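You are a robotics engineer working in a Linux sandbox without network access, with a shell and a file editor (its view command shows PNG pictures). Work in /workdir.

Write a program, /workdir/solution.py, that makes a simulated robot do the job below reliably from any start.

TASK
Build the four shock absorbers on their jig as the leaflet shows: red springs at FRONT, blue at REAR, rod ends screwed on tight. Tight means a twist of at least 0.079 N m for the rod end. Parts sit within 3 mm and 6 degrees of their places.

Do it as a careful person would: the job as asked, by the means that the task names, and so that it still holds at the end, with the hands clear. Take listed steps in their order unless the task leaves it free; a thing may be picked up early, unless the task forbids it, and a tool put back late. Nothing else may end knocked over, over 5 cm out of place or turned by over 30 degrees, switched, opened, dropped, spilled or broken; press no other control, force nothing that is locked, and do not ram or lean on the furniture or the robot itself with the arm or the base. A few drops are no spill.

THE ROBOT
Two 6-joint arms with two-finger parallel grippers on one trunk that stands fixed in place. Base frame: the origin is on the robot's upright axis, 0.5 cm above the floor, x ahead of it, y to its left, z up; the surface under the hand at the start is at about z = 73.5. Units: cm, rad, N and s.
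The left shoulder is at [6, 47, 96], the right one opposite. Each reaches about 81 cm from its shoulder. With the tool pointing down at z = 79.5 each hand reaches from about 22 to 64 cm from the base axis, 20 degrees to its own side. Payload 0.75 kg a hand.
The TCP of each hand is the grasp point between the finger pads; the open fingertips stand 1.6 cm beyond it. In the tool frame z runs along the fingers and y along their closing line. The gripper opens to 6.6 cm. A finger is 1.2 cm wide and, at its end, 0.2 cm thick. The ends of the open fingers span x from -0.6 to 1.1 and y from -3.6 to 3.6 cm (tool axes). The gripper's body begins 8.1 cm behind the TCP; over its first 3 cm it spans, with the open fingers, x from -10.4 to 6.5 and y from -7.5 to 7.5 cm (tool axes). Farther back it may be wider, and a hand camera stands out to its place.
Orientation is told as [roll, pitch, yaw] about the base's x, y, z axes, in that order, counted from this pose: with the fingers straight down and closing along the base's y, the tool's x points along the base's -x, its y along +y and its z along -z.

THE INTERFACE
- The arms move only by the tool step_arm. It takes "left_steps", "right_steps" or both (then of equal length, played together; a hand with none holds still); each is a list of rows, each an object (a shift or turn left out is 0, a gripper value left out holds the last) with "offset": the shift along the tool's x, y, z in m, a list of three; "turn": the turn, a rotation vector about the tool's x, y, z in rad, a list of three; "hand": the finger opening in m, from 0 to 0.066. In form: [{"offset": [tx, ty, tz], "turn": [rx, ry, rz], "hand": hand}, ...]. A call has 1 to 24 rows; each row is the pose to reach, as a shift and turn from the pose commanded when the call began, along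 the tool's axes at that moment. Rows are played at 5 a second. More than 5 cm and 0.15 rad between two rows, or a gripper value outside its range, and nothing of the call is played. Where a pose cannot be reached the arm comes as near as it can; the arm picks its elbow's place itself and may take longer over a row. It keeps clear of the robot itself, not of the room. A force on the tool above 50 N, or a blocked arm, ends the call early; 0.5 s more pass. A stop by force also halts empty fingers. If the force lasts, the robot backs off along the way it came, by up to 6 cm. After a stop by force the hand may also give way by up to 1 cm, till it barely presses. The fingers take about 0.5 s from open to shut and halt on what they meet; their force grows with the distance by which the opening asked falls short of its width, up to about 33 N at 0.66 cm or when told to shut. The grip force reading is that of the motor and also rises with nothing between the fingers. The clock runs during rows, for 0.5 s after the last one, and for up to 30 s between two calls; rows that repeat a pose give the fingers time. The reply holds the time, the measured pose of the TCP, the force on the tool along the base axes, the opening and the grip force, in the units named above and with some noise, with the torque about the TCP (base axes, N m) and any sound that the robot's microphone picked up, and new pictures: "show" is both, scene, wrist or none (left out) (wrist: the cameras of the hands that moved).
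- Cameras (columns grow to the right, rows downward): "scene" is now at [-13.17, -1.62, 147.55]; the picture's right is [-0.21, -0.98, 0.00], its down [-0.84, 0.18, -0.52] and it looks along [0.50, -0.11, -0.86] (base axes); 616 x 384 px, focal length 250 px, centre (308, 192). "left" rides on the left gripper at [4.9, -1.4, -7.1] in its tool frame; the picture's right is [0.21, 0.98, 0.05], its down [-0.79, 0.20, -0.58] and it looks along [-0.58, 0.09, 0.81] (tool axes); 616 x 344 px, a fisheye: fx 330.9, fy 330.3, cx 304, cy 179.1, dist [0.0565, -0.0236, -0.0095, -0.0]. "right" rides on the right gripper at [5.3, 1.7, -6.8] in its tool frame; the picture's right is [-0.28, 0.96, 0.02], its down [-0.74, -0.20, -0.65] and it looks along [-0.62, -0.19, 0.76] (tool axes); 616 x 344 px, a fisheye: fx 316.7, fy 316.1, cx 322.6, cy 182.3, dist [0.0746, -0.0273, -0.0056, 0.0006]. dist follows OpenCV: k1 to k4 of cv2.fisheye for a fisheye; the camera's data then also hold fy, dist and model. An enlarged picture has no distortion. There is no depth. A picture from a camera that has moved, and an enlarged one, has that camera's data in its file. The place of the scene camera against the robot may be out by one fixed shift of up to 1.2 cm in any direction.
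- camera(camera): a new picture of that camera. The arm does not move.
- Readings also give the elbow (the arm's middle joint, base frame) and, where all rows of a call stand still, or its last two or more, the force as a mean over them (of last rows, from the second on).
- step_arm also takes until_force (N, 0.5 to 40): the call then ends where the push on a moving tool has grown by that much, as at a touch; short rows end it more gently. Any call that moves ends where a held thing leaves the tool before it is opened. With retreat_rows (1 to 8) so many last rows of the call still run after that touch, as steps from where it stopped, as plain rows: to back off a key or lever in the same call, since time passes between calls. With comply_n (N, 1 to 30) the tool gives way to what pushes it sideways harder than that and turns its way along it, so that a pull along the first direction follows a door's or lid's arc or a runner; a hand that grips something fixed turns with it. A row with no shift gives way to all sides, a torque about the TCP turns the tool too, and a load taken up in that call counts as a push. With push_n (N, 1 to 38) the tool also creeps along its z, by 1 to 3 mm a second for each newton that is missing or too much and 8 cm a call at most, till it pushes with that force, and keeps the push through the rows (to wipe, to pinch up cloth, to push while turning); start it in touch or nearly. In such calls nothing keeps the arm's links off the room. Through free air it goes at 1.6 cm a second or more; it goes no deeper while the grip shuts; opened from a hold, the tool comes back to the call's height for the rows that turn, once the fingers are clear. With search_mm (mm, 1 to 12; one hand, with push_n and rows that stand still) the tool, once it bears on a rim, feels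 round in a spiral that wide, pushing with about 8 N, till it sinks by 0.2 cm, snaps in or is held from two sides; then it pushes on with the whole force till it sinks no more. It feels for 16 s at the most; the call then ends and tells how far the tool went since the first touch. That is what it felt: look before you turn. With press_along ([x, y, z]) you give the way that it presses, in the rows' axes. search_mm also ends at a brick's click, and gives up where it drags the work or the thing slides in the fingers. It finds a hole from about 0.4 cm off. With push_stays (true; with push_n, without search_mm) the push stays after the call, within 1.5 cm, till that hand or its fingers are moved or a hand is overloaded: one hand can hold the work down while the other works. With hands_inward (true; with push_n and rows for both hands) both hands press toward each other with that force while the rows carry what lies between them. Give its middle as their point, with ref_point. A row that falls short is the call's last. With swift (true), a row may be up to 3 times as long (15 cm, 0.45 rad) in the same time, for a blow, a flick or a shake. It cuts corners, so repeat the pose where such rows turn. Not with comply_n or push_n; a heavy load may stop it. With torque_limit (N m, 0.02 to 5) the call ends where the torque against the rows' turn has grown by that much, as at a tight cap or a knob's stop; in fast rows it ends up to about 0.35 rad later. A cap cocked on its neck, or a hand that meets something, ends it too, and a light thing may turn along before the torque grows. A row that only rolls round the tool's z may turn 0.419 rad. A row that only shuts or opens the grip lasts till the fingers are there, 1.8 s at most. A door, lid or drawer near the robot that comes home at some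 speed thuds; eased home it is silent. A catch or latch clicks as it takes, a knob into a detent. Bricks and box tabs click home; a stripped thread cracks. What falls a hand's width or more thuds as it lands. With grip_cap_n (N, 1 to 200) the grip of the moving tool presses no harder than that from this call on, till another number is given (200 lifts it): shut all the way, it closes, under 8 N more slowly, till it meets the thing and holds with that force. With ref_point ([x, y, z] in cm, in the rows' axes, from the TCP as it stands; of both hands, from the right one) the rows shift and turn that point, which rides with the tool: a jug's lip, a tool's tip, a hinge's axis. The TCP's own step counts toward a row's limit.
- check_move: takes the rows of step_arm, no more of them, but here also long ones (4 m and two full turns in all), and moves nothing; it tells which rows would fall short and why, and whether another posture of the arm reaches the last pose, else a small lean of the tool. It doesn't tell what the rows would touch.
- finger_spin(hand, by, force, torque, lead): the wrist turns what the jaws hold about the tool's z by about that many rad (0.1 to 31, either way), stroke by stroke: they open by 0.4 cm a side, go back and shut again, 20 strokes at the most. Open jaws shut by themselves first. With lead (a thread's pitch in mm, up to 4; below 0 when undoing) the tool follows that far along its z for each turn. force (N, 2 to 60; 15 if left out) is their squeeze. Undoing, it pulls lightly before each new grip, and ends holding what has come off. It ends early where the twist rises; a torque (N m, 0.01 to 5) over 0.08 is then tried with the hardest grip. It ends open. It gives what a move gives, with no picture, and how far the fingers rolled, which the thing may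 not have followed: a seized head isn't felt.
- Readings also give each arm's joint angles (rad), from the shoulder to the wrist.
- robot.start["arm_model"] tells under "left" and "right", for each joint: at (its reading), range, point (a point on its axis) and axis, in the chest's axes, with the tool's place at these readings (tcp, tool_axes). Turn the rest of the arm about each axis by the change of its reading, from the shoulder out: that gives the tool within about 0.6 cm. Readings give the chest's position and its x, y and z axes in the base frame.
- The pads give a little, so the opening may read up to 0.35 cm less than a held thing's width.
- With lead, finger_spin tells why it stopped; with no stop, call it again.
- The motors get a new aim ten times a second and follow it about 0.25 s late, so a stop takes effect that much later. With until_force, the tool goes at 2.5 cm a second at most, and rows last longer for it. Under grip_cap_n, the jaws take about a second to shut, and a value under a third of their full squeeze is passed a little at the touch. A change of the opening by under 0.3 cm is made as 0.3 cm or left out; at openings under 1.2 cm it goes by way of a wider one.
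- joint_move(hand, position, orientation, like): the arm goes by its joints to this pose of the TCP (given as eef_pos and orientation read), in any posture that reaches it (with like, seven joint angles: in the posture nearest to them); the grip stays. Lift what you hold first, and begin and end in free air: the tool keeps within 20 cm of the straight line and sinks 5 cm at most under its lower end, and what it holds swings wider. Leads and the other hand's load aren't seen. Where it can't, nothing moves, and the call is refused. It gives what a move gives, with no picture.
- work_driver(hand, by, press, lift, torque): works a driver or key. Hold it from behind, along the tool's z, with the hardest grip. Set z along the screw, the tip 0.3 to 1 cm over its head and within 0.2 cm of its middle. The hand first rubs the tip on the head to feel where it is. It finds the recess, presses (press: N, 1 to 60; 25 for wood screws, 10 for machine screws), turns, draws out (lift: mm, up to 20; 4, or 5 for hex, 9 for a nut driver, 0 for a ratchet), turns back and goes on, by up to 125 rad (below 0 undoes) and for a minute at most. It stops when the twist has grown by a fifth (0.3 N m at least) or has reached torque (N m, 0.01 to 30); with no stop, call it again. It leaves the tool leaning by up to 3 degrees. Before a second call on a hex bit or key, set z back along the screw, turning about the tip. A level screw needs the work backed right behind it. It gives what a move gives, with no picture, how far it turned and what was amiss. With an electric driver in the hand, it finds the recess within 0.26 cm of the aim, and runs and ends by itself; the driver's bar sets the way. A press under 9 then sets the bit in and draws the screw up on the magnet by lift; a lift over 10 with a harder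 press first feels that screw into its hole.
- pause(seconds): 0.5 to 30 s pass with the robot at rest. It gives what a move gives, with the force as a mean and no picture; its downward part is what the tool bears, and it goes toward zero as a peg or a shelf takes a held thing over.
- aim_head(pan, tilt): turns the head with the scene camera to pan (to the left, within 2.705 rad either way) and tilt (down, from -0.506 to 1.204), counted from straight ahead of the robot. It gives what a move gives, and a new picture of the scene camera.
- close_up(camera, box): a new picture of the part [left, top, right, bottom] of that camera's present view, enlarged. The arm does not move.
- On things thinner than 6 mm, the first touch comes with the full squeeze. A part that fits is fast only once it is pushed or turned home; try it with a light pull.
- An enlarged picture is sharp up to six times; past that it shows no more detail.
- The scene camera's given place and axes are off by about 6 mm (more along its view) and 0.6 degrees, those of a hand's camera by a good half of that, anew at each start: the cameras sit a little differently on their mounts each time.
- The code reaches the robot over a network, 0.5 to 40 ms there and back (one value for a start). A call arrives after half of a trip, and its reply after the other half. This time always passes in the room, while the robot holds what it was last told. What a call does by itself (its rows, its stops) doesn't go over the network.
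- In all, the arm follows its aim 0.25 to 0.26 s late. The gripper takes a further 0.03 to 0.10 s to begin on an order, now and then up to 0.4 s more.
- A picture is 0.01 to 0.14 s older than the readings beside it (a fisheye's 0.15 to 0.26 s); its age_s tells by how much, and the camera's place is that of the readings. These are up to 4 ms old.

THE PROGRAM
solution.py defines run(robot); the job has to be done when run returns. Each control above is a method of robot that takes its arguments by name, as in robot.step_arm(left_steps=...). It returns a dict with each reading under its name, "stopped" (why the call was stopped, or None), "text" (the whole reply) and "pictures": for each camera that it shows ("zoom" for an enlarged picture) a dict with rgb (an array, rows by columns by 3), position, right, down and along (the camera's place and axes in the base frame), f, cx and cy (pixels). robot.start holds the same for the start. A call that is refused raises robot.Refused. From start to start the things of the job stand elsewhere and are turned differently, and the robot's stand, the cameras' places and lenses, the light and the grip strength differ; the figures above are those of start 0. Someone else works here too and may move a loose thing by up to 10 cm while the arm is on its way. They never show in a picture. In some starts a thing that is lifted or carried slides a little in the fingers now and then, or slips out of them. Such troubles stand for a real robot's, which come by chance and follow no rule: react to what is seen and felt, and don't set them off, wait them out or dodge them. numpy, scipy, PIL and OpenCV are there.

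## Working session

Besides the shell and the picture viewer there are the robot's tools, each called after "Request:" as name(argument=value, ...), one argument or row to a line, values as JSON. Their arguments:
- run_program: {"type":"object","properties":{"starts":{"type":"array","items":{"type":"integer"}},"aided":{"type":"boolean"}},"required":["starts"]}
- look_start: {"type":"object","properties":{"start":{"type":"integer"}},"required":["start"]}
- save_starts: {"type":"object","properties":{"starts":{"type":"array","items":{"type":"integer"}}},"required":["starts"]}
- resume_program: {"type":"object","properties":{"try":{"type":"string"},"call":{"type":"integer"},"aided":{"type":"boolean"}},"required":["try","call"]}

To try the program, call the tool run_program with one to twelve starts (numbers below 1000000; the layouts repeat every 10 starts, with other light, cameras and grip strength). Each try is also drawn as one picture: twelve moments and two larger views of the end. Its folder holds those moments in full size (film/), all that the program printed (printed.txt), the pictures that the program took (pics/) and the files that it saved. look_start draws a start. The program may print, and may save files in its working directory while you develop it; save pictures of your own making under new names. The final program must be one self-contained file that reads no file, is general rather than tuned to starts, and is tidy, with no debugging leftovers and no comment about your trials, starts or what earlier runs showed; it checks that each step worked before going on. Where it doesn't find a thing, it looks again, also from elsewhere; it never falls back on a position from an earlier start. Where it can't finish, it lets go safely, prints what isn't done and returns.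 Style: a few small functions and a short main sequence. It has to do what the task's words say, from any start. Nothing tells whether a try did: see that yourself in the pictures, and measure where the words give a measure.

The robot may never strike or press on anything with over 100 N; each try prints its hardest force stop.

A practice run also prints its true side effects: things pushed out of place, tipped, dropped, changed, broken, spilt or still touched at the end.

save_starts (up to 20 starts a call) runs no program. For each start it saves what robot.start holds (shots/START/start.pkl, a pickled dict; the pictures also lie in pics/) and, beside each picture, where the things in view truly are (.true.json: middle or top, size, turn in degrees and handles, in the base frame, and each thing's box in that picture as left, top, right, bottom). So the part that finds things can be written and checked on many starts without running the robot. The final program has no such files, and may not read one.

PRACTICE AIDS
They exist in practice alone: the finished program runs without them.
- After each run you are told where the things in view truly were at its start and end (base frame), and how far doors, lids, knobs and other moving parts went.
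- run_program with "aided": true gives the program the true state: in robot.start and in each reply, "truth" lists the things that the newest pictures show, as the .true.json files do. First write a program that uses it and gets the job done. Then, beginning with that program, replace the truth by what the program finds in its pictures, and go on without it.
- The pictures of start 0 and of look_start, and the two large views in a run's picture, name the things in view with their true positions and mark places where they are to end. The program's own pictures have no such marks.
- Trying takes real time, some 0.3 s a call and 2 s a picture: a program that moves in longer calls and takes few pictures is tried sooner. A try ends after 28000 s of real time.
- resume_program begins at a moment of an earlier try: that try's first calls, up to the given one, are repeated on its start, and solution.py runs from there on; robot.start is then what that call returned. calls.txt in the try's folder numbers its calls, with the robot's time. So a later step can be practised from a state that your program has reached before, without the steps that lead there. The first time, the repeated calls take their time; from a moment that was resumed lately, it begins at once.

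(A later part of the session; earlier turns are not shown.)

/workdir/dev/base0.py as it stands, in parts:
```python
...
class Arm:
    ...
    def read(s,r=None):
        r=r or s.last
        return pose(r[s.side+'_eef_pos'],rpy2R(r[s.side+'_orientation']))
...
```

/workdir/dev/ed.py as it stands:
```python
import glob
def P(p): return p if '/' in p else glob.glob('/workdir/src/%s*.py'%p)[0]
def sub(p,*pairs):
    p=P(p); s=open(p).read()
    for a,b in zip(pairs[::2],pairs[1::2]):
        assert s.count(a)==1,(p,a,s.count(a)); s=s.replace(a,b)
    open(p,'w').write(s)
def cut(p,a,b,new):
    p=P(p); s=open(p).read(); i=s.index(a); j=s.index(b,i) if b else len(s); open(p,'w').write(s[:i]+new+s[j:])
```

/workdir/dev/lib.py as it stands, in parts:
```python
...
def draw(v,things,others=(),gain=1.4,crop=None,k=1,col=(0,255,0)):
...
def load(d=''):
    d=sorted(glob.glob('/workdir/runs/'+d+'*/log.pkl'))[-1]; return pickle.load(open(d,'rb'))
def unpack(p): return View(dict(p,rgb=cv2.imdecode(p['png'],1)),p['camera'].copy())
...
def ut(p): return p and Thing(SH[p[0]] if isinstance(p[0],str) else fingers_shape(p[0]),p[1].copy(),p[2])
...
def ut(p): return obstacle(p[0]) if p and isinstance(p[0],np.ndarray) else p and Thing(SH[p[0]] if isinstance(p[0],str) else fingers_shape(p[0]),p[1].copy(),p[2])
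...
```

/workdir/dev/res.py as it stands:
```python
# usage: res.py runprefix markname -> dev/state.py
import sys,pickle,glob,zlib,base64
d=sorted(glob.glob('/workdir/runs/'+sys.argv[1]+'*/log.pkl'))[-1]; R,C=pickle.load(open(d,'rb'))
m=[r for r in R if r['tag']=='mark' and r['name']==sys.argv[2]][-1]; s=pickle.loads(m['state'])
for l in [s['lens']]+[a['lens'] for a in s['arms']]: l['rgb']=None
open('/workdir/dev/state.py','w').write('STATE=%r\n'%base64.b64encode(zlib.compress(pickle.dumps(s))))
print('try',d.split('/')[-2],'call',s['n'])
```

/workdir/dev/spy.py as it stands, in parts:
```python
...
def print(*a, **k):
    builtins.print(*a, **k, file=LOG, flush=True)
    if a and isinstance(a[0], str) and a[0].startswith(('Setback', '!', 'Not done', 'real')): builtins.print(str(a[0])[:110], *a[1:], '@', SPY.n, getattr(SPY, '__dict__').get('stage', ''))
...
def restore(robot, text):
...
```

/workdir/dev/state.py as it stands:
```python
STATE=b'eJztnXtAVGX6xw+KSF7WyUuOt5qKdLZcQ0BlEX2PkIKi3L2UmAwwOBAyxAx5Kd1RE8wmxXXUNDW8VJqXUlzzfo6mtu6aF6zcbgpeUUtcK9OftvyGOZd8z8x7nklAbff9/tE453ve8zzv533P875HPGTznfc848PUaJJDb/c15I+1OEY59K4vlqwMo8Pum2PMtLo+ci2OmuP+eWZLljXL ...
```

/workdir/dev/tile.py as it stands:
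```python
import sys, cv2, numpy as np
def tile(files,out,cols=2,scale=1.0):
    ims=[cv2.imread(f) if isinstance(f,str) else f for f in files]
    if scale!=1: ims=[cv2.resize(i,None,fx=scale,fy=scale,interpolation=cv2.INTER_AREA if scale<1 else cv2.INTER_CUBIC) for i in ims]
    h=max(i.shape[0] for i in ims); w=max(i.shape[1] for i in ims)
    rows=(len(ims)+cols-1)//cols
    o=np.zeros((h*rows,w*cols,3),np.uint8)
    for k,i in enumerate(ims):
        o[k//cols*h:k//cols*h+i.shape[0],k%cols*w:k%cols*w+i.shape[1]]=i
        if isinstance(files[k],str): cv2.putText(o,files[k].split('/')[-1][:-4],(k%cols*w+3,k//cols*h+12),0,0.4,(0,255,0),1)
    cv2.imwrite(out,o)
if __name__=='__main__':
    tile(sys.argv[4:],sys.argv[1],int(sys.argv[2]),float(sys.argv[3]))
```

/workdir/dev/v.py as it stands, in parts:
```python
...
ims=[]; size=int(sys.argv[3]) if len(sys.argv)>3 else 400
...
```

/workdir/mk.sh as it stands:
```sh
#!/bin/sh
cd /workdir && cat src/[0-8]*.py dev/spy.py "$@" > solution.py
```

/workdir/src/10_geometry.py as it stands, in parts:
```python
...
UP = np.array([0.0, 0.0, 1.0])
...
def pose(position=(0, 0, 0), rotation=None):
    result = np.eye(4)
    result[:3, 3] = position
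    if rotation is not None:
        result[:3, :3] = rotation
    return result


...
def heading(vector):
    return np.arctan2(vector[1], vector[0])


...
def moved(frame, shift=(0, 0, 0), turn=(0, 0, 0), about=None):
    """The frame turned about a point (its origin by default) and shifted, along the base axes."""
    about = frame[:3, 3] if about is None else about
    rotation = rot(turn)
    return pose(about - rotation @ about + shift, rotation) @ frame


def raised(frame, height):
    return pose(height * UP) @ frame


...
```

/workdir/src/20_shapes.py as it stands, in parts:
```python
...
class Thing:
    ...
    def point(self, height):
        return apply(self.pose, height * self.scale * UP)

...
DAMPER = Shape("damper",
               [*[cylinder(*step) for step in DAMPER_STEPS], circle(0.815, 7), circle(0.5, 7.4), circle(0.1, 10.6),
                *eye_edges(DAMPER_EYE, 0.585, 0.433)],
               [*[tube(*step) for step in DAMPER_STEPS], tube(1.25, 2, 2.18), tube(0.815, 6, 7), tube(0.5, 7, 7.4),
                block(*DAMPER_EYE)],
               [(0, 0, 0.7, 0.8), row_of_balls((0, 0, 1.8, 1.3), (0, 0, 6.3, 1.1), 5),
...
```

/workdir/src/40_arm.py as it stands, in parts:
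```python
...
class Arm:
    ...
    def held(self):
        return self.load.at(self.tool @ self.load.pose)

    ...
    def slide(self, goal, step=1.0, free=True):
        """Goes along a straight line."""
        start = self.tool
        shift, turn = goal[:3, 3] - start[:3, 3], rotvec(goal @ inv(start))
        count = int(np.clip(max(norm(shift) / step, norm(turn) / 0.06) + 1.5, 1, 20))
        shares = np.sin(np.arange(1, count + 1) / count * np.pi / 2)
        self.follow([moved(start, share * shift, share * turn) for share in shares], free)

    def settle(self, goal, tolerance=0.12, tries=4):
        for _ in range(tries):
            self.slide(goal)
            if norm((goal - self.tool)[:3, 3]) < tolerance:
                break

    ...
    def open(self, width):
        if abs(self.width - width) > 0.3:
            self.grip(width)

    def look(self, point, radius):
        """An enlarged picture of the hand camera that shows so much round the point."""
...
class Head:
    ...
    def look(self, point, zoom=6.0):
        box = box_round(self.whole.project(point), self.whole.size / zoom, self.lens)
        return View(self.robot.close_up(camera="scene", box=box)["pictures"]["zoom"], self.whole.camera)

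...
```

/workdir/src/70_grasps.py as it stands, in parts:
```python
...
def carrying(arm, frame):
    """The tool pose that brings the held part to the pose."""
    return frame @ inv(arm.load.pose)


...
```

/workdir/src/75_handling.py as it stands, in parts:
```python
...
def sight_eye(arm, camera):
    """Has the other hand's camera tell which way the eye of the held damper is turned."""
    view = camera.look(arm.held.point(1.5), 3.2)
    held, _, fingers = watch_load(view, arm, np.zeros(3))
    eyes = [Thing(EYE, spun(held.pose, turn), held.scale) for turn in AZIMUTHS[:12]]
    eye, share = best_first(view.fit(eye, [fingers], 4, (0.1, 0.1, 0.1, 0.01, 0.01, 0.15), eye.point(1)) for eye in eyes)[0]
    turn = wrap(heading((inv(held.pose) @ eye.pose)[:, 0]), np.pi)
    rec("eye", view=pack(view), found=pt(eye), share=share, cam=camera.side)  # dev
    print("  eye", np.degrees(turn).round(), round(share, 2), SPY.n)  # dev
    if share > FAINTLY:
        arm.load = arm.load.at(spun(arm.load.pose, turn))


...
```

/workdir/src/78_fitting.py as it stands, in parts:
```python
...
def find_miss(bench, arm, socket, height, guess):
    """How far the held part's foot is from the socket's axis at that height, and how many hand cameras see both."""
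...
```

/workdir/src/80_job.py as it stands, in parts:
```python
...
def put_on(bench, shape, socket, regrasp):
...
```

View /workdir/dev/a.png

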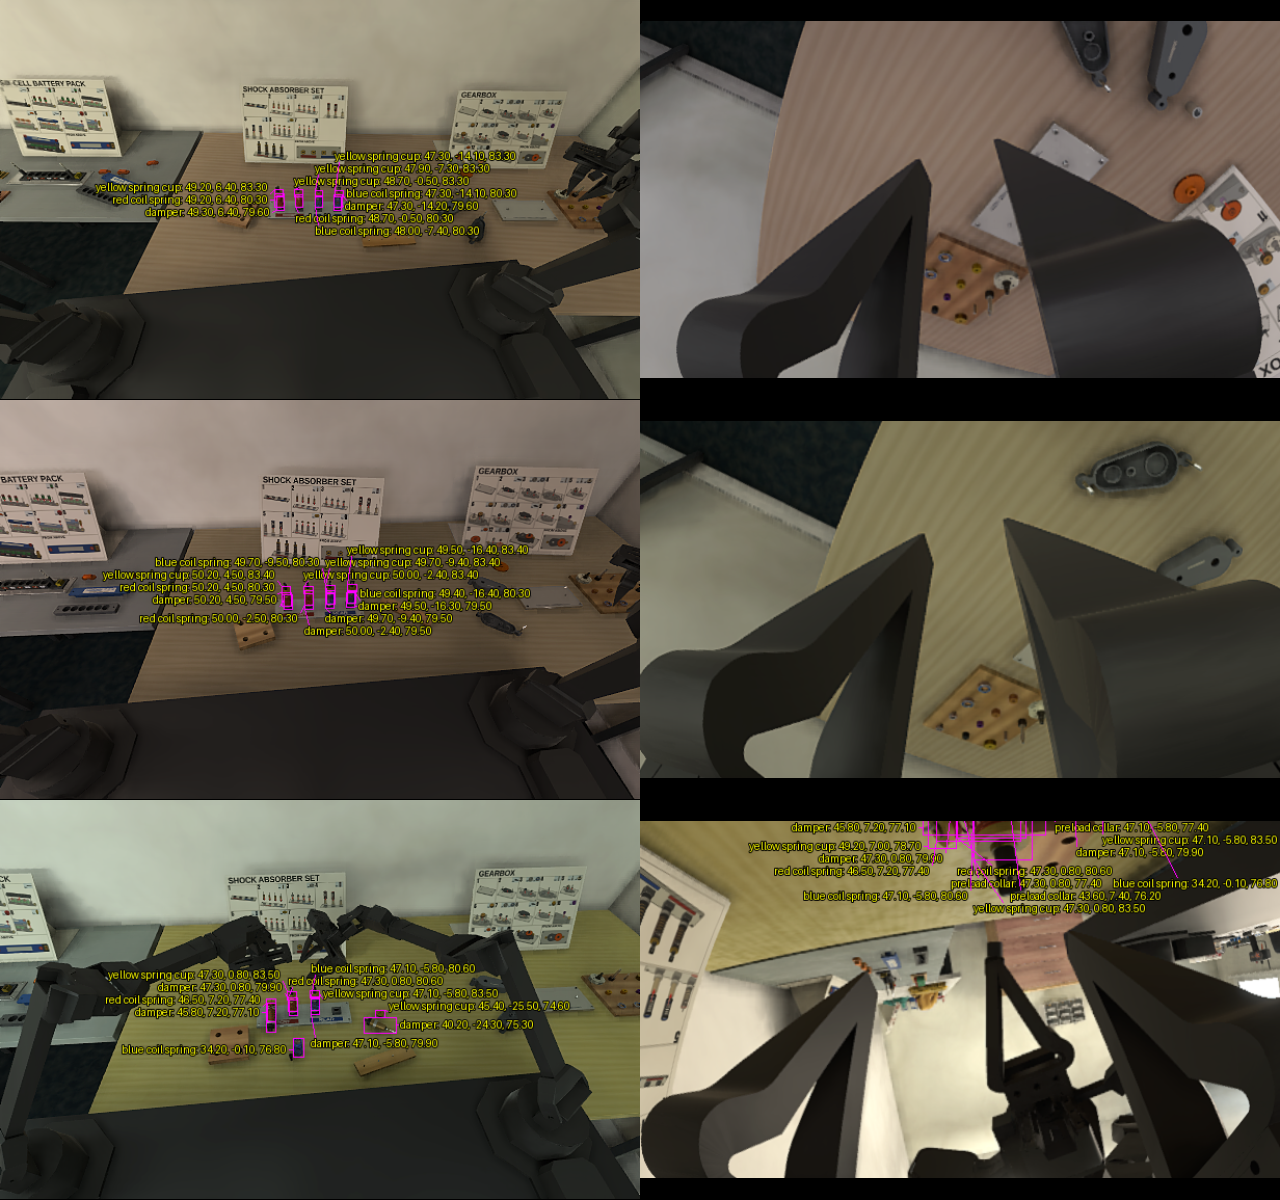

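```bash
cd /workdir/dev && cat v.py; grep -h "eye\|peck\|wiggle\|^--\|^seat" ../runs/032_start3/log.txt | tr -s ' ' | sed -n '1,200p' | awk '/collar 1 try/{exit} {printf "%s |", $0}' | sed 's/peck \[[^]]*\] | wiggle/pw/g' | cut -c1-1500; echo;  grep -h "eye\|peck\|wiggle\|^--\|^seat" ../runs/032_start0/log.txt | tr -s ' ' | awk '/collar 1 try/{exit} {printf "%s |", $0}' | sed 's/peck \[[^]]*\] | wiggle/pw/g' | cut -c1-1700; python3 - <<'EOF'
exec(open('lib.py').read())
R,C=load('032_start3'); ims=[]
for c in (207,212,225,226):
    rs=[r for r in R if r['call']==c and 'view' in r]; v=unpack(rs[0]['view'])
    ims.append(draw(v,[ut(r['found']) for r in (rs[-1:] if c<220 else rs)],gain=2.2,k=700/v.size.max())[::-1,::-1])
tile(ims,'a.png',2)
EOF
```

```text
# v.py run call0 call1 [name]
from lib import *
R,C=load(sys.argv[1]); calls=eval(sys.argv[2]); rs=[r for r in R if r['call'] in calls and 'view' in r]
ims=[]; size=int(sys.argv[3]) if len(sys.argv)>3 else 400
for c in sorted({r['call'] for r in rs}):
    g=[r for r in rs if r['call']==c]; v=unpack(g[0]['view']); k=size/v.size.max(); im=cv2.resize(gm(v),None,fx=k,fy=k,interpolation=cv2.INTER_AREA)
    for r,col in zip([r for r in g if 'found' in r],[(0,255,0),(255,0,255),(0,255,255),(255,255,0)]):
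        for u in (v.project(v.outline(ut(r['found']),[ut(o) for o in r.get('others',())])[0])+.5)*k:
            if 0<=u[0]<im.shape[1] and 0<=u[1]<im.shape[0] and len(sys.argv)<5: im[int(u[1]),int(u[0])]=col
    cam=g[0].get('cam',g[0].get('side',''))
    if cam!='scene' and v.camera[2,1]>0: im=im[::-1,::-1].copy()
    cv2.putText(im,'%d %s '%(c,cam[:1])+' '.join('%.2f'%r.get('share',0) for r in g),(3,14),0,.5,(255,0,255),1); ims.append(im)
tile(ims,'a.png',min(len(ims),2000//size))
-- damper 1 try 0 call 68 t 82 | eye -62.0 0.78 107 |-- ready damper 1 call 124 t 155 | eye -0.0 0.83 133 | pw [ 0.26 -0.01 -0.49] |seat damper 1 [0.04 0.04 0. ] 0.58 0.58 147 |-- damper 2 try 0 call 147 t 187 | eye -44.0 0.76 165 |-- ready damper 2 call 165 t 215 | eye -1.0 0.78 170 | pw [ 0.29 0.14 -0.6 ] |seat damper 2 [ 0.05 0.03 -0.01] 0.57 0.57 184 |-- damper 0 try 0 call 184 t 241 | eye -4.0 0.82 207 |-- ready damper 0 call 207 t 274 | eye -1.0 0.78 212 | pw [ 0.14 -0.2 -0.01] | pw [ 0.07 -0.12 -0.04] | pw [ 0.03 -0.11 -0.07] | pw [ 0.08 -0.42 0.02] | pw [ 0.01 -0.11 -0.05] | pw [ 0.03 -0.12 -0.02] | pw [-0.02 -0.13 -0.09] | pw [ 0.05 -0.06 -0.07] | pw [ 0.02 -0.06 -0.08] |-- damper 0 try 1 call 297 t 387 |-- ready damper 0 call 299 t 390 | eye -23.0 0.78 305 | peck [ 0.01 0.01 -0.79] |seat damper 0 [ 0.02 -0.01 0.02] 0.57 0.57 325 |-- damper 3 try 0 call 325 t 415 | eye -29.0 0.8 350 |-- ready damper 3 call 350 t 452 | eye 0.0 0.83 358 | pw [ 0.13 0.06 -0.22] | peck [-0.02 -0.05 -0.9 ] |seat damper 3 [ 0.05 0.03 -0.04] 0.55 0.55 380 |

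-- damper 1 try 0 call 62 t 84 | eye 75.0 0.84 94 |-- ready damper 1 call 94 t 124 | eye -0.0 0.83 99 | peck [-0.04 0.04 -0.94] |seat damper 1 [-0. -0.01 -0.02] 0.56 0.56 119 |-- damper 2 try 0 call 119 t 152 | eye 30.0 0.74 139 |-- ready damper 2 call 159 t 221 | eye -0.0 0.81 170 | pw [-0.03 -0.04 -0.97] |seat damper 2 [-0. 0.02 -0.02] 0.47 0.47 186 |-- damper 0 try 0 call 186 t 258 | eye 0.0 0.85 205 |-- ready damper 0 call 205 t 289 | eye 1.0 0.89 210 | pw [ 0.27 -0.15 -0.13] | pw [ 0.33 -0.09 -0.16] | pw [ 0.14 -0.07 -0.1 ] | pw [ 0.1 0. -0.12] | pw [ 0.08 -0.05 -0.11] | pw [ 0.04 0.1 -0.11] | pw [ 0. 0.15 -0.06] | pw [-0.01 0.12 -0.1 ] | pw [-0.1 0.13 -0.07] | pw [-0.05 0.11 -0.09] |-- damper 0 try 1 call 293 t 408 |-- ready damper 0 call 296 t 412 | eye 0.0 0.89 302 | pw [ 0.33 -0.24 -0.16] | pw [ 0.19 -0.12 -0.14] | peck [ 0.02 -0.02 -0.62] |seat damper 0 [ 0.03 -0.02 -0.02] 0.61 0.61 332 |-- damper 3 try 0 call 332 t 454 | eye 39.0 0.76 350 |-- ready damper 3 call 368 t 515 | eye 1.0 0.8 379 | pw [-0.06 -0.05 -0.87] |seat damper 3 [-0. -0. 0.01] 0.49 0.49 395 |Traceback (most recent call last):
  File "<stdin>", line 2, in <module>
  File "<string>", line 45, in load
IndexError: list index out of range
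```

View /workdir/dev/a.png

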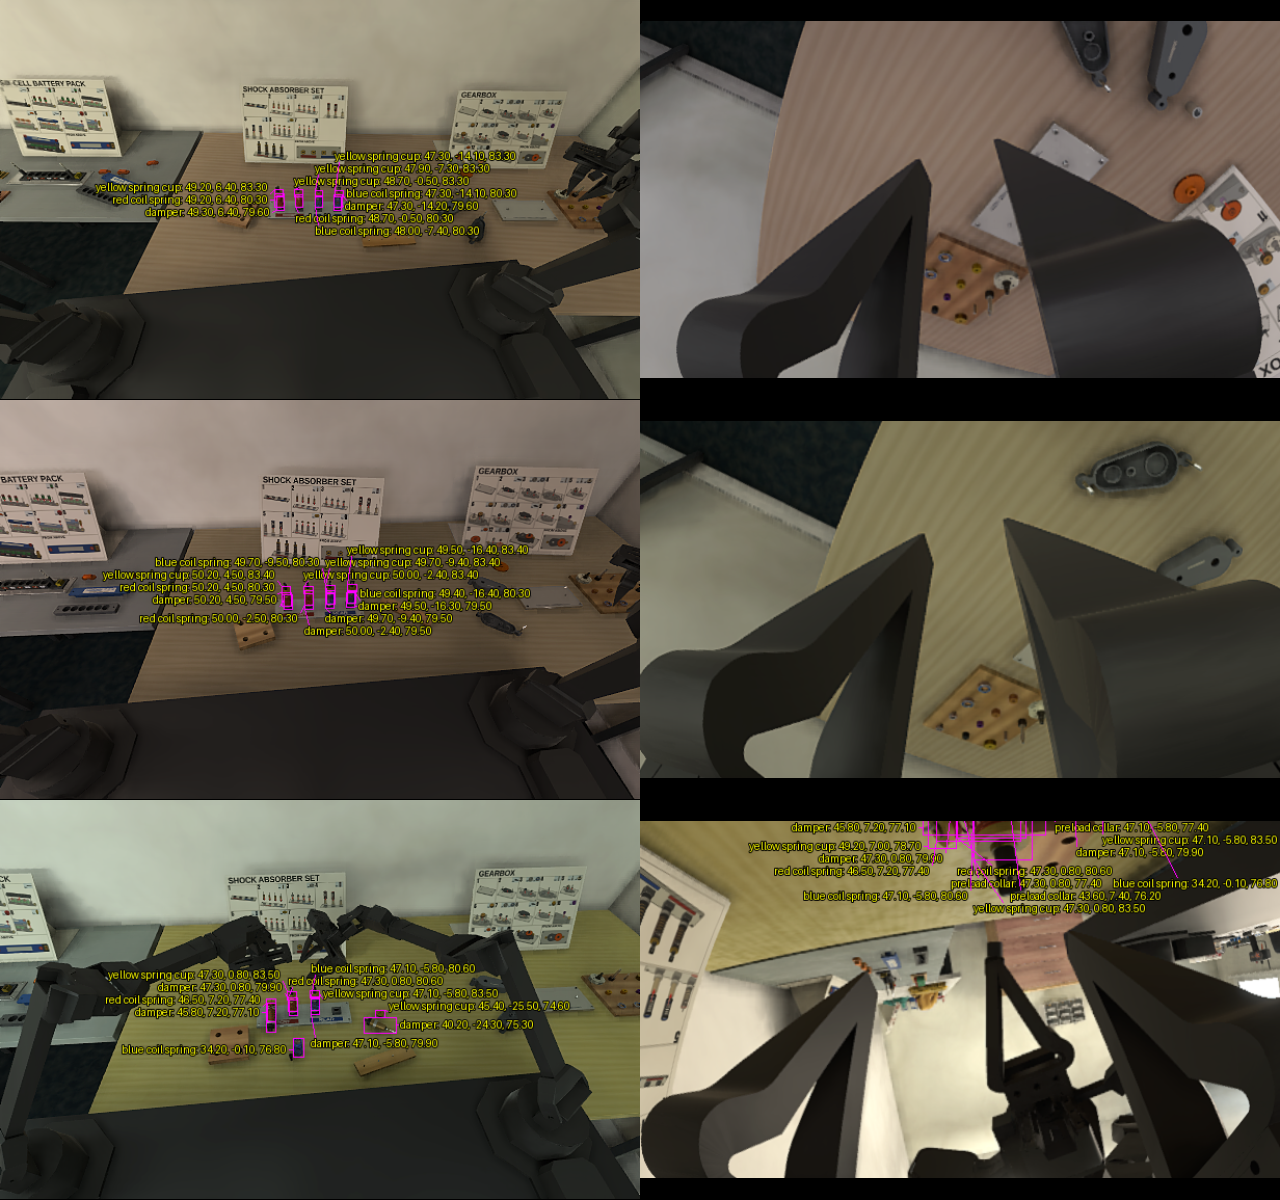

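```bash
cd /workdir/dev && ./lg 032_start0 "damper 0 try 0" 22 | cut -c1-150; python3 - <<'EOF'
exec(open('lib.py').read())
R,C=load('032_start0'); ims=[]
cs=sorted({r['call'] for r in R if 205<=r['call']<230 and 'view' in r}); print(cs)
for c in (205,210,cs[5],cs[6]):
    rs=[r for r in R if r['call']==c and 'view' in r]; v=unpack(rs[0]['view'])
    ims.append(draw(v,[ut(r['found']) for r in (rs[-1:] if c<211 else rs)],gain=2.2,k=600/v.size.max())[::-1,::-1])
tile(ims,'a.png',2)
EOF
```

```text
-- damper 0 try 0 call 186 t 258
fetch damper 0.54
take left damper [75. 26.] 5.6 [50.64 17.07 79.26] off [0.07 -0.1 -0.25] miss [0.02 -0. -0.05] 1.82 q2 1.16 195
 eye 0.0 0.85 205
 plan left 0 0.12 1.03
-- ready damper 0 call 205 t 289
 eye 1.0 0.89 210
 l [-0.11 0.33 1.34] 0.73 0.66 [0. -0.] r [-0.07 0.41 1.37] 0.85 0.52 [-0. -1.] => [-0.12 0.33 1.39] err [0.02 -0.07 -0.06] 213
 l [0.02 -0.04 0.26] 0.73 0.71 [0. 0.] r [0.08 0.07 0.26] 0.83 0.52 [-0. -0.] => [0.01 -0.04 0.3] err [0.03 -0.07 -0.04] 218
 peck [0.2 -0.14 -0.14]
 wiggle [0.27 -0.15 -0.13]
 l [-0.02 -0.08 -0.12] 0.69 0.71 [2. 0.] r [0.05 0.02 -0.15] 0.64 0.49 [2. 0.] => [-0.02 -0.08 -0.11] err [0.01 -0.08 -0.03] 222
 l [-0.08 0.09 0.18] 0.7 0.73 [-0. -0.] r [-0.04 0.16 0.17] 0.82 0.5 [-0. -0.] => [-0.08 0.09 0.19] err [0.04 -0.09 -0.03] 227
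 peck [0.03 -0.07 -0.16]
 wiggle [0.33 -0.09 -0.16]
 l [-0.03 0.05 -0.14] 0.65 0.69 [4. -1.] r [0.03 0.14 -0.16] 0.66 0.52 [3. -1.] => [-0.03 0.05 -0.13] err [0.01 -0.08 -0.05] 231
 l [-0.04 0.09 0.23] 0.65 0.71 [0. -0.] r [0.05 0.18 0.25] 0.82 0.51 [-0. -0.] => [-0.01 0.08 0.27] err [0.03 -0.06 -0.04] 235
 peck [0.09 -0.12 -0.11]
 wiggle [0.14 -0.07 -0.1]
 l [-0.01 -0.03 -0.11] 0.66 0.67 [1. -0.] r [0.06 0.1 -0.14] 0.7 0.5 [1. 0.] => [-0.02 -0.03 -0.1] err [0.01 -0.04 -0.03] 239
 l [-0.08 0.06 0.23] 0.68 0.7 [0. -0.] r [-0.03 0.18 0.22] 0.83 0.5 [-0. -0.] => [-0.1 0.07 0.26] err [0.05 -0.07 -0.03] 242
 peck [0.05 -0.13 -0.14]
[205, 209, 210, 212, 213, 217, 218, 221, 222, 226, 227]
```

View /workdir/dev/a.png

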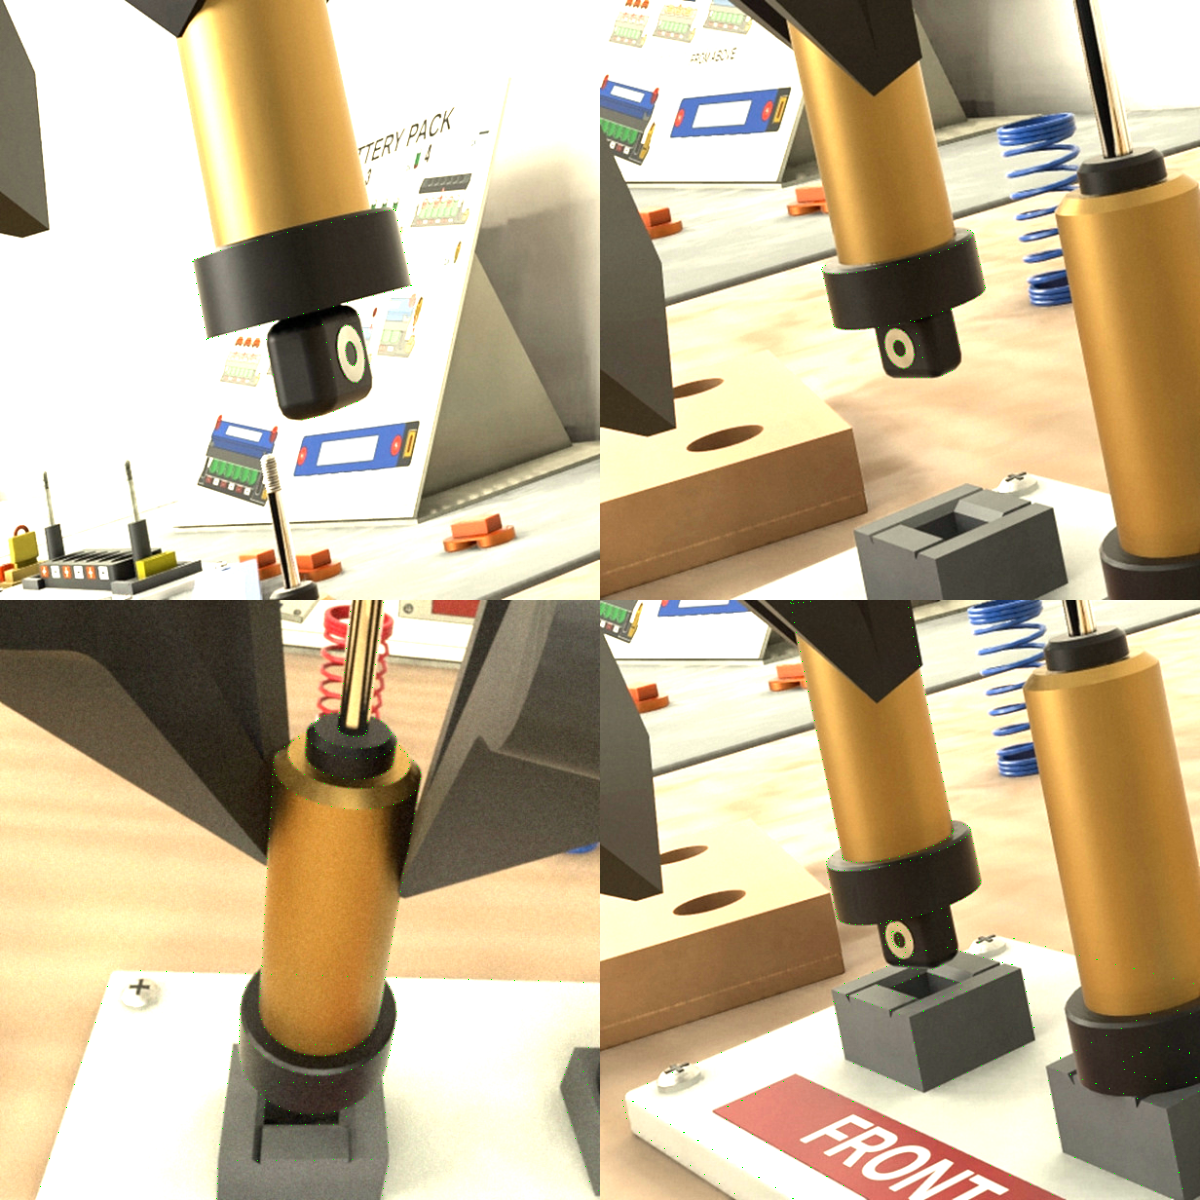

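```bash
cd /workdir/dev && ./lg 032_start0 "damper 0 try 1" 22 | cut -c1-150 | tail -8; python3 res.py 032_start0 "damper 0 try 0"; cat > m6.py <<'EOF'
LIMIT=1200; IDLE=400
def main(robot):
    global steer_in
    b=restore(robot,STATE)
    def tr(cam,p):
        cam.look(p,9)
        return [{k:v for k,v in t.items() if k in('middle','turn','turned','turn_deg','size','tilt')} or t for t in SPY.truth if 'damper' in str(t.get('name',t))[:40] and norm(np.array(t['middle'])[:2]-p[:2])<2]
    def steer(bench,arm,socket,mouth):
        other=bench.other(arm); print('jig yaw',np.degrees(heading(bench.jig.pose[:,0])),mouth[:3,3])
        def rep(n):
            print(n,(arm.held.pose-mouth)[:3,3],'yaw %.1f'%np.degrees(heading(arm.held.pose[:,0])),arm.reply[arm.side+'_force'],tr(other,arm.held.middle))
        arm.settle(carrying(arm,raised(mouth,.3)),.1,3); miss,_=find_miss(bench,arm,socket,1.3,mouth[:3,3]); mouth=pose(arm.held.point(0)-miss,mouth[:3,:3]); rep('above'); print(SPY.truth[:2])
        goal=carrying(arm,raised(mouth,-.85)); arm.slide(goal,.25,free=False); rep('peck')
        for a in (.05,.1,.15,0,-.05,-.1,-.15,0):
            arm.slide(moved(goal,turn=a*UP,about=mouth[:3,3]),.25,free=False); rep('twist %.2f'%a)
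        raise SystemExit
    steer_in=steer
    put_on(b,DAMPER,0,False)
EOF
cd .. && ./mk.sh dev/state.py dev/m6.py
```

```text
 peck [0.02 -0.02 -0.62]
 l [0.01 0.02 -0.61] 0.57 0.6 [0. -0.] r [-0.02 0. -0.59] 0.71 0.49 [0. -0.] => [-0.01 0.02 -0.6] err [0.03 -0.12 -0.03] 328
 down 0 [0.05 -0.02 -0.06]
seat damper 0 [0.03 -0.02 -0.02] 0.61 0.61 332
-- damper 3 try 0 call 332 t 454
fetch damper 2.29
take left damper [90. 43.] 5.6 [44.71 19.27 79.3] off [0.02 -0.09 -0.21] miss [0.01 -0. 0.07] 1.81 q2 1.64 343
 eye 39.0 0.76 350
try 032_start0 call 186
```

Request:
resume_program(
  try="032_start0",
  call=186,
  aided=true,
)

```text
start 0: the program ran to its end; ended at 302 s after 33 calls; force stops 0; side effects: sk damper3 is still touched; picture: runs/033_start0/film.png
truly, at the start (base frame, cm): damper middle [47.3, 25.5, 79.4], turned 67.0 degrees; preload collar middle [50.8, -29.9, 73.9], turned -118.0 degrees; red coil spring middle [66.0, 10.4, 76.3], turned -104.0 degrees; yellow spring cup middle [36.0, 5.9, 74.1], turned 35.0 degrees; damper middle [53.2, 23.4, 79.4], turned 37.0 degrees; preload collar middle [47.2, -23.9, 73.9], turned -77.0 degrees; red coil spring middle [65.3, 3.4, 76.3], turned -83.0 degrees; yellow spring cup middle [63.4, -8.1, 74.1], turned 149.0 degrees; damper middle [45.1, 19.6, 79.4], turned -139.0 degrees; preload collar middle [65.8, -20.1, 73.9], turned 155.0 degrees; blue coil spring middle [67.6, 25.9, 76.3], turned -9.0 degrees; yellow spring cup middle [27.6, -3.5, 74.1], turned 3.0 degrees; damper middle [51.0, 17.5, 79.4], turned -157.0 degrees; preload collar middle [39.6, -43.6, 73.9], turned -175.0 degrees; blue coil spring middle [60.1, -3.8, 76.3], turned -87.0 degrees; yellow spring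 cup middle [55.1, -9.8, 74.1], turned -50.0 degrees
truly, at the end (base frame, cm): damper middle [48.6, -0.5, 79.6], turned 81.0 degrees; preload collar middle [50.8, -29.9, 73.9], turned -118.0 degrees; red coil spring middle [66.0, 10.4, 76.3], turned -104.0 degrees; yellow spring cup middle [36.0, 5.9, 74.1], turned 35.0 degrees; damper middle [47.9, -7.3, 79.6], turned 85.0 degrees; preload collar middle [47.2, -23.9, 73.9], turned -77.0 degrees; red coil spring middle [65.3, 3.4, 76.3], turned -83.0 degrees; yellow spring cup middle [63.4, -8.1, 74.1], turned 149.0 degrees; damper middle [45.1, 19.7, 79.4], turned -139.0 degrees; preload collar middle [65.8, -20.1, 73.9], turned 155.0 degrees; blue coil spring middle [67.6, 25.9, 76.3], turned -9.0 degrees; yellow spring cup middle [27.6, -3.5, 74.1], turned 3.0 degrees; damper middle [49.2, 6.4, 80.9], turned -81.0 degrees; preload collar middle [39.6, -43.6, 73.9], turned -175.0 degrees; blue coil spring middle [60.1, -3.8, 76.3], turned -87.0 degrees; yellow spring cup middle [55.1, -9.8, 74.1], turned -50.0 degrees
!                ~~^^^^^^^^^^^^^^^^^^^^^^^
  File "solution.py", line 2006, in tr
    return [{k:v for k,v in t.items() if k in('middle','turn','turned','turn_deg','size','tilt')} or t for t in SPY.truth if 'damper' in str(t.get('name',t))[:40] and norm(np.array(t['middle'])[:2]-p[:2])<2]
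                                                                                                                                                                                     ~^^^^^^^^^^
KeyError: 'middle'
 @ 219 ready damper 0
real time 40 cpu 13 sim 301 @ 219 ready damper 0
```

```bash
cd /workdir/dev && cat ../runs/033*/log.txt | tr -s ' ' | cut -c1-420 | head -24
```

```text
fetch damper 0.54
take left damper [75. 26.] 5.6 [50.65 17.07 79.28] off [ 0.08 -0.11 -0.23] miss [-0. -0.02 0.06] 1.81 q2 1.16 197
 eye 0.0 0.79 207
 plan left 0 0.12 1.03
-- ready damper 0 call 207 t 290
 eye 0.0 0.89 212
 l [-0.08 0.24 1.42] 0.73 0.76 [ 0. -0.] r [-0.05 0.33 1.41] 0.85 0.52 [ 0. -0.] => [-0.1 0.25 1.44] err [ 0.02 -0.05 -0.06] 215
jig yaw -5.960119122729182 [48.89 6.08 75.5 ]
 l [-0.1 0.08 0.19] 0.71 0.72 [ 0. -0.] r [-0.03 0.18 0.16] 0.82 0.52 [ 0. -0.] => [-0.09 0.08 0.19] err [ 0.02 -0.1 0. ] 218
! ~~^^^^^^^^^^^^^^^^^^^^^^^
 File "solution.py", line 2006, in tr
 return [{k:v for k,v in t.items() if k in('middle','turn','turned','turn_deg','size','tilt')} or t for t in SPY.truth if 'damper' in str(t.get('name',t))[:40] and norm(np.array(t['middle'])[:2]-p[:2])<2]
 ~^^^^^^^^^^
KeyError: 'middle'

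real time 40 cpu 13 sim 301
```

```bash
cd /workdir/dev && python3 - <<'EOF'
from ed import *
sub('75','heading((inv(held.pose) @ eye.pose)[:, 0])','heading((inv(arm.held.pose) @ eye.pose)[:, 0])')
EOF
./lg 032_start45 "blue spring 3 try 0" 26 | cut -c1-160; echo;  ./lg 032_start3 "blue spring 3 try 0" 22 | cut -c1-160
```

```text
-- blue spring 3 try 0 call 698 t 795
fetch blue spring 1.05
take right blue spring [225. 46.] 5.3 [63.82 -3.27 76.28] off [0.18 0.12 -0.15] miss [-0.01 0.05 -0.02] 2.5 q2 0.55 711
 plan right 3 0.03 1.03
-- ready blue spring 3 call 713 t 818
 r [-1. -2.06 0.22] 0.56 0.39 [0. -0.] l [1.03 -0.79 -1.1] 0.19 0.42 [0. -0.] => [-0.64 -1.63 0.35] err [0.61 1.64 1.11] 723
 r [-0.97 -2. 0.16] 0.6 0.37 [0. -0.] l [0.74 -0.69 -0.95] 0.18 0.6 [8. 3.] => [-0.65 -1.68 0.42] err [1.15 3.31 2.09] 726
 r [-0.25 -1.57 -0.46] 0.59 0.41 [0. -0.] l [1.32 -0.3 -1.19] 0.17 0.62 [2. -1.] => [-0.21 -1.54 0.26] err [1.4 4.81 3.33] 729
 r [0.16 -0.64 0.32] 0.56 0.24 [0. -0.] l [-0.41 -0.67 -0.45] 0.15 0.65 [3. 1.] => [0.01 0.05 0.37] err [1.4 4.81 3.33] 735
 peck [-0.08 -0.06 -0.97]
 r [-0.19 -0.57 -1.48] 0.58 0.17 [-0. 0.] l [-0.76 -0.99 -1.69] 0.11 0.65 [-0. 0.] => [-0.08 -0.06 -0.97] err [1.4 4.81 3.33] 738
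 r [-0.15 -0.58 -0.16] 0.54 0.2 [0. -0.] l [-0.8 -0.46 -0.42] 0.2 0.63 [6. -0.] => [0.04 -0.02 0.29] err [1.4 4.81 3.33] 742
 peck [-0.1 0.08 -0.88]
 r [-0.46 -0.27 -1.27] 0.58 0.18 [0. 0.] l [1.13 1.65 -2.71] 0.21 0.67 [-4. 5.] => [-0.1 0.08 -0.88] err [1.4 4.81 3.33] 745
 r [-0. -0.53 -0.22] 0.57 0.2 [-0. -0.] l [-0.57 -0.44 -0.32] 0.21 0.64 [5. -6.] => [-0.02 0.09 0.25] err [1.4 4.81 3.33] 750
 peck [0.04 -0.02 -0.85]
 r [-0.24 -0.28 -1.34] 0.59 0.18 [-0. 0.] l [-0.16 -0.42 -1.15] 0.11 0.65 [-0. 0.] => [0.04 -0.02 -0.85] err [1.4 4.81 3.33] 753
 r [-0.3 0.7 0.34] 0.57 0.24 [0. -0.] l [-0.86 -0.28 -0.27] 0.2 0.65 [6. -7.] => [-0.03 0.08 0.41] err [1.4 4.81 3.33] 758
 peck [-0.08 0. -0.87]
 r [-0.04 -0.61 -1.28] 0.57 0.19 [-0. 0.] l [1.29 1.5 -2.75] 0.23 0.66 [-4. 4.] => [-0.08 0. -0.87] err [1.4 4.81 3.33] 761
 r [-0.48 -0.4 -0.11] 0.58 0.19 [0. -0.] l [-0.58 -0.52 -0.44] 0.19 0.64 [4. 0.] => [-0.06 0.03 0.28] err [1.4 4.81 3.33] 766
 peck [-0.02 -0.04 -0.89]
 r [-0.41 -0.31 -1.26] 0.58 0.16 [0. -0.] l [1.4 1.48 -2.77] 0.22 0.67 [-4. 3.] => [-0.02 -0.04 -0.89] err [1.4 4.81 3.33] 769
 r [-0.22 -0.68 -0.3] 0.55 0.2 [0. -0.] l [-0.58 -0.08 -0.57] 0.2 0.63 [6. -5.] => [-0.04 0.02 0.21] err [1.4 4.81 3.33] 772
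 peck [0.06 -0.01 -0.96]
 r [-0.25 -0.59 -1.23] 0.56 0.18 [-0. 0.] l [1.14 1.03 -2.74] 0.18 0.65 [-4. 4.] => [0.06 -0.01 -0.96] err [1.4 4.81 3.33] 775

-- blue spring 3 try 0 call 665 t 791
fetch blue spring 1.07
take left blue spring [120. 52.] 3.4 [61.55 4.88 76.99] off [0.27 -0.16 -0.17] miss [0.08 -0.02 0.19] 2.31 q2 0.81 677
 plan left 3 0.68 1.03
-- ready blue spring 3 call 679 t 811
 l [-0.14 0.69 0.45] 0.55 0.24 [0. -1.] r [0.2 0.01 1.24] 0.65 0.55 [0. -1.] => [0.13 -0. 1.24] err [-0.18 0.2 -0.2] 690
 l [0.16 0.47 0.25] 0.56 0.23 [-0. 0.] r [-0.68 0.06 -0.05] 0.61 0.32 [-0. 0.] => [-0.34 0.14 -0.08] err [0.15 0.1 0.27] 694
 l [-0.25 0.52 -0.08] 0.56 0.21 [0. 0.] r [-0.34 -0.41 0.1] 0.61 0.36 [0. 0.] => [-0.11 -0.35 0.07] err [0.29 0.5 0.51] 698
 l [0.13 0.27 -0.41] 0.58 0.19 [-0. 0.] r [0.28 0.1 0.33] 0.57 0.29 [-0. 0.] => [0.04 -0.08 0.32] err [0.29 0.5 0.51] 701
 peck [0.15 -0.05 -0.55]
 l [-0.15 -0.17 -0.47] 0.56 0.23 [-0. 0.] r [-0.13 -0.28 0.16] 0.49 0.31 [4. 1.] => [0.12 -0.22 0.09] err [0.31 0.66 -0.13] 704
 l [-0.24 0.22 0.17] 0.56 0.18 [-0. 0.] r [0.13 0.3 -0.43] 0.42 0.34 [-0. 0.] => [-0.07 0.25 -0.37] err [0.4 0.25 0.82] 709
 l [-0.08 0.06 -0.43] 0.58 0.23 [0. -0.] r [0.08 0.69 -0.] 0.6 0.29 [0. -0.] => [-0.17 -0.03 0.14] err [0.31 0.66 -0.13] 714
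 l [0.12 0.21 -0.42] 0.57 0.22 [0. 0.] r [0.26 0.2 -0.2] 0.59 0.34 [0. 0.] => [-0.01 0.14 -0.14] err [0.18 0.54 0.19] 719
 peck [-0.1 -0.04 -0.73]
 l [-0.14 -0.1 -0.47] 0.56 0.22 [0. 0.] r [0.11 0.01 -0.28] 0.62 0.25 [0. 0.] => [-0.1 -0.04 -0.73] err [0.31 0.66 -0.13] 722
 l [0.08 0.4 -0.16] 0.57 0.21 [-0. 0.] r [-0.06 0.63 -0.23] 0.54 0.32 [-0. 0.] => [-0.16 0.6 -0.19] err [0.47 0.01 0.4] 726
 l [-0.23 0.23 0.17] 0.55 0.19 [-0. 0.] r [1.09 -0.7 1.26] 0.57 0.21 [-0. 0.] => [0.15 -0.15 0.61] err [0.47 0.01 0.4] 731
 l [0.15 0.26 -0.43] 0.58 0.18 [0. 0.] r [-0.3 -0.61 0.09] 0.6 0.32 [0. 0.] => [-0.09 -0.55 0.07] err [0.51 0.58 0.55] 734
 l [-0.7 0.08 0.41] 0.57 0.18 [-0. 0.] r [0.82 0.1 1.02] 0.57 0.31 [-0. 0.] => [0.39 -0.01 1.05] err [0.1 0.59 -0.26] 739
 l [-0.2 0.36 -0.19] 0.56 0.2 [0. 0.] r [0.17 0.07 -0.18] 0.6 0.35 [0. 0.] => [-0.01 0.02 -0.13] err [0.02 0.57 0.17] 744
 peck [-0.02 0.05 -1.1]
```

```bash
cd /workdir/dev && python3 - <<'EOF'
exec(open('lib.py').read())
R,C=load('032_start45'); ims=[]
for c in (722,723):
    rs=[r for r in R if r['call']==c and 'view' in r]; v=unpack(rs[0]['view']); print([(r['thing'][0],r['radius'],round(r['share'],2),(r['found'][1]-r['thing'][1])[:3,3].round(2)) for r in rs])
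    ims.append(draw(v,[ut(r['found']) for r in rs],gain=1.5,k=500/v.size.max())[::-1,::-1])
import os
fs=sorted(glob.glob('/workdir/runs/032_start3/pics/*.png')); print(len(fs),fs[-1])
L=open('/workdir/runs/032_start3/calls.txt').read().splitlines(); print(L[688:690])
n=np.cumsum([('close_up' in l or 'aim_head' in l) for l in L]); fs=[f for f in fs if '/000_' not in f]; print(n[-1],len(fs))
for c in (689,690,693,694):
    if n[c-1]-1<len(fs): ims.append(cv2.resize(np.clip(cv2.imread(fs[n[c-1]-1])*1.5,0,255).astype(np.uint8),(500,500))[::-1,::-1])
tile(ims,'a.png',3)
EOF
```

```text
[('blue spring', 0.3, np.float64(0.56), array([ 0.,  0., -0.])), ('damper', 0.6, 0.0, array([-0.31, -0.71, -0.42])), ('damper', 1.7999999999999998, np.float64(0.39), array([0.97, 2.07, 1.24]))]
[('blue spring', 0.4, np.float64(0.19), array([ 0.29, -0.21, -0.32])), ('damper', 0.6, np.float64(0.42), array([-0.28,  0.14, -0.12])), ('damper', 1.7999999999999998, np.float64(0.22), array([-0.27,  0.6 ,  1.46]))]
927 /workdir/runs/032_start3/pics/997_zoom.png
['689 824.2 s close_up', '690 824.5 s close_up']
924 924
```

View /workdir/dev/a.png

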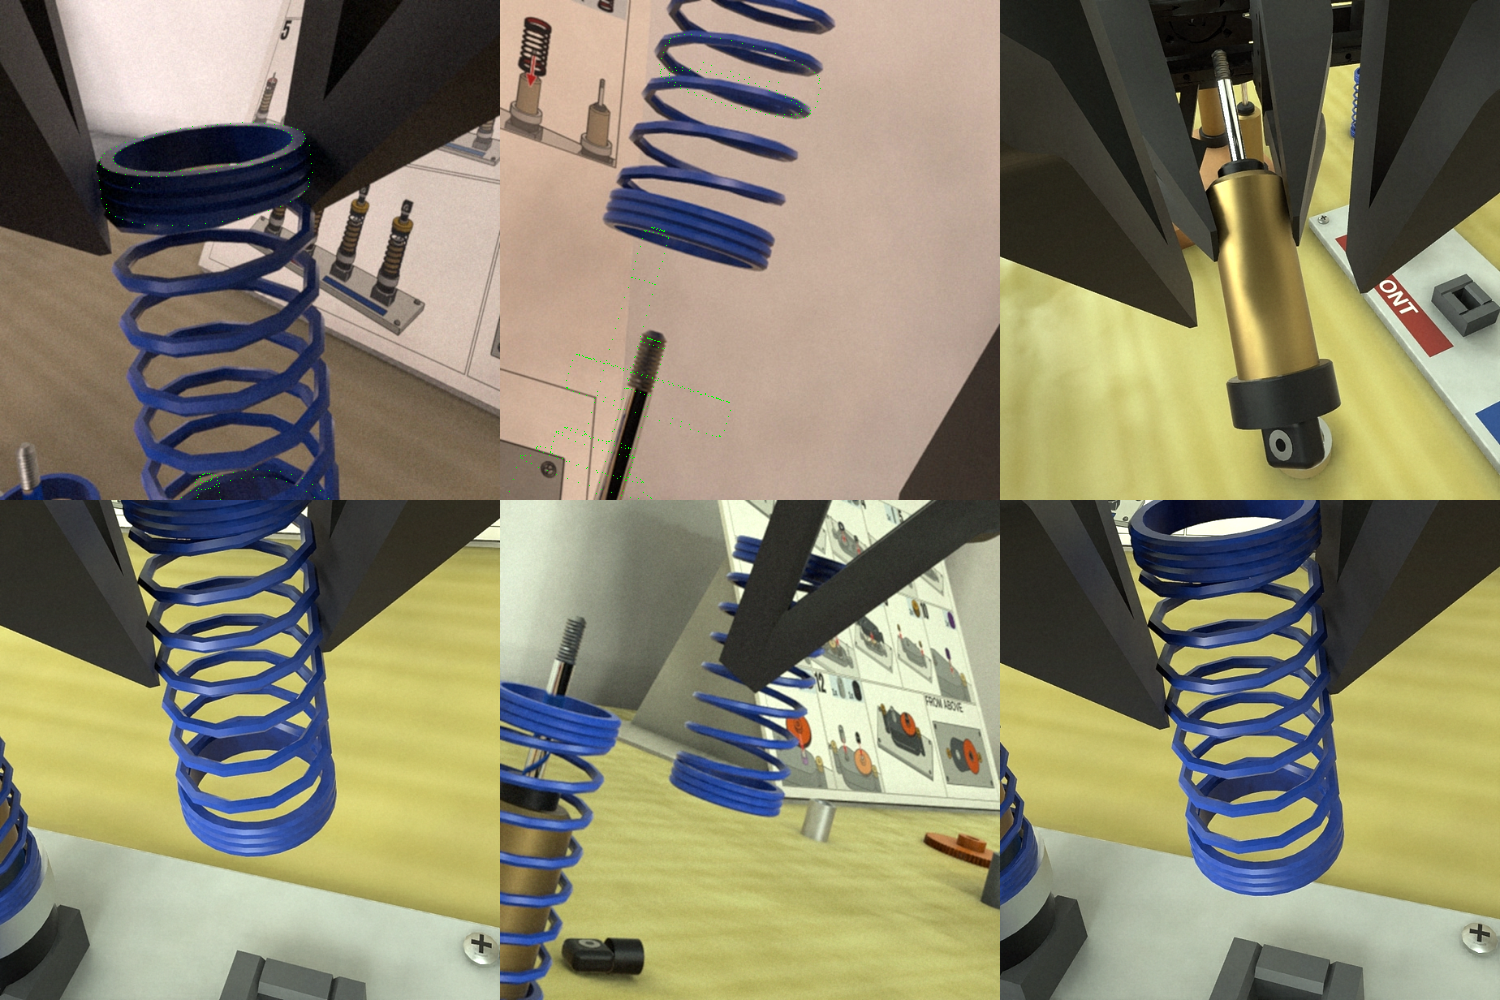

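```bash
cd /workdir/dev && cat > p.py <<'EOF'
# p.py run calls [size]: raw pictures by call number
import sys,glob,cv2,numpy as np,json
from tile import tile
d=sorted(glob.glob('/workdir/runs/'+sys.argv[1]+'*'))[-1]; size=int(sys.argv[3]) if len(sys.argv)>3 else 330; ims=[]
for c in eval(sys.argv[2]):
    for f in glob.glob(d+'/pics/%03d_*.png'%c):
        im=cv2.imread(f); k=size/max(im.shape[:2]); im=cv2.resize((255*(im/255.)**.7).astype(np.uint8),None,fx=k,fy=k,interpolation=cv2.INTER_AREA)
        if json.load(open(f[:-4]+'.json'))['down'][2]>0: im=im[::-1,::-1].copy()
        cv2.putText(im,str(c),(3,14),0,.5,(255,0,255),1); ims.append(im)
tile(ims,'a.png',min(len(ims),1700//size))
EOF
ls ../runs/032_start3/pics | grep png | sort -n | sed -n '270,285p' | tr '\n' ' '; grep -n "narrow\|watch\|refused" ../runs/032_start3/log.txt | head; python3 p.py 032_start3 'range(685,699)'
```

```text
711_zoom.png 712_zoom.png 714_zoom.png 715_zoom.png 719_zoom.png 724_zoom.png 726_zoom.png 734_zoom.png 742_zoom.png 744_zoom.png 745_zoom.png 748_zoom.png 749_zoom.png 752_zoom.png 753_zoom.png 755_zoom.png 113:  watch [0.8 0.  8. ]
```

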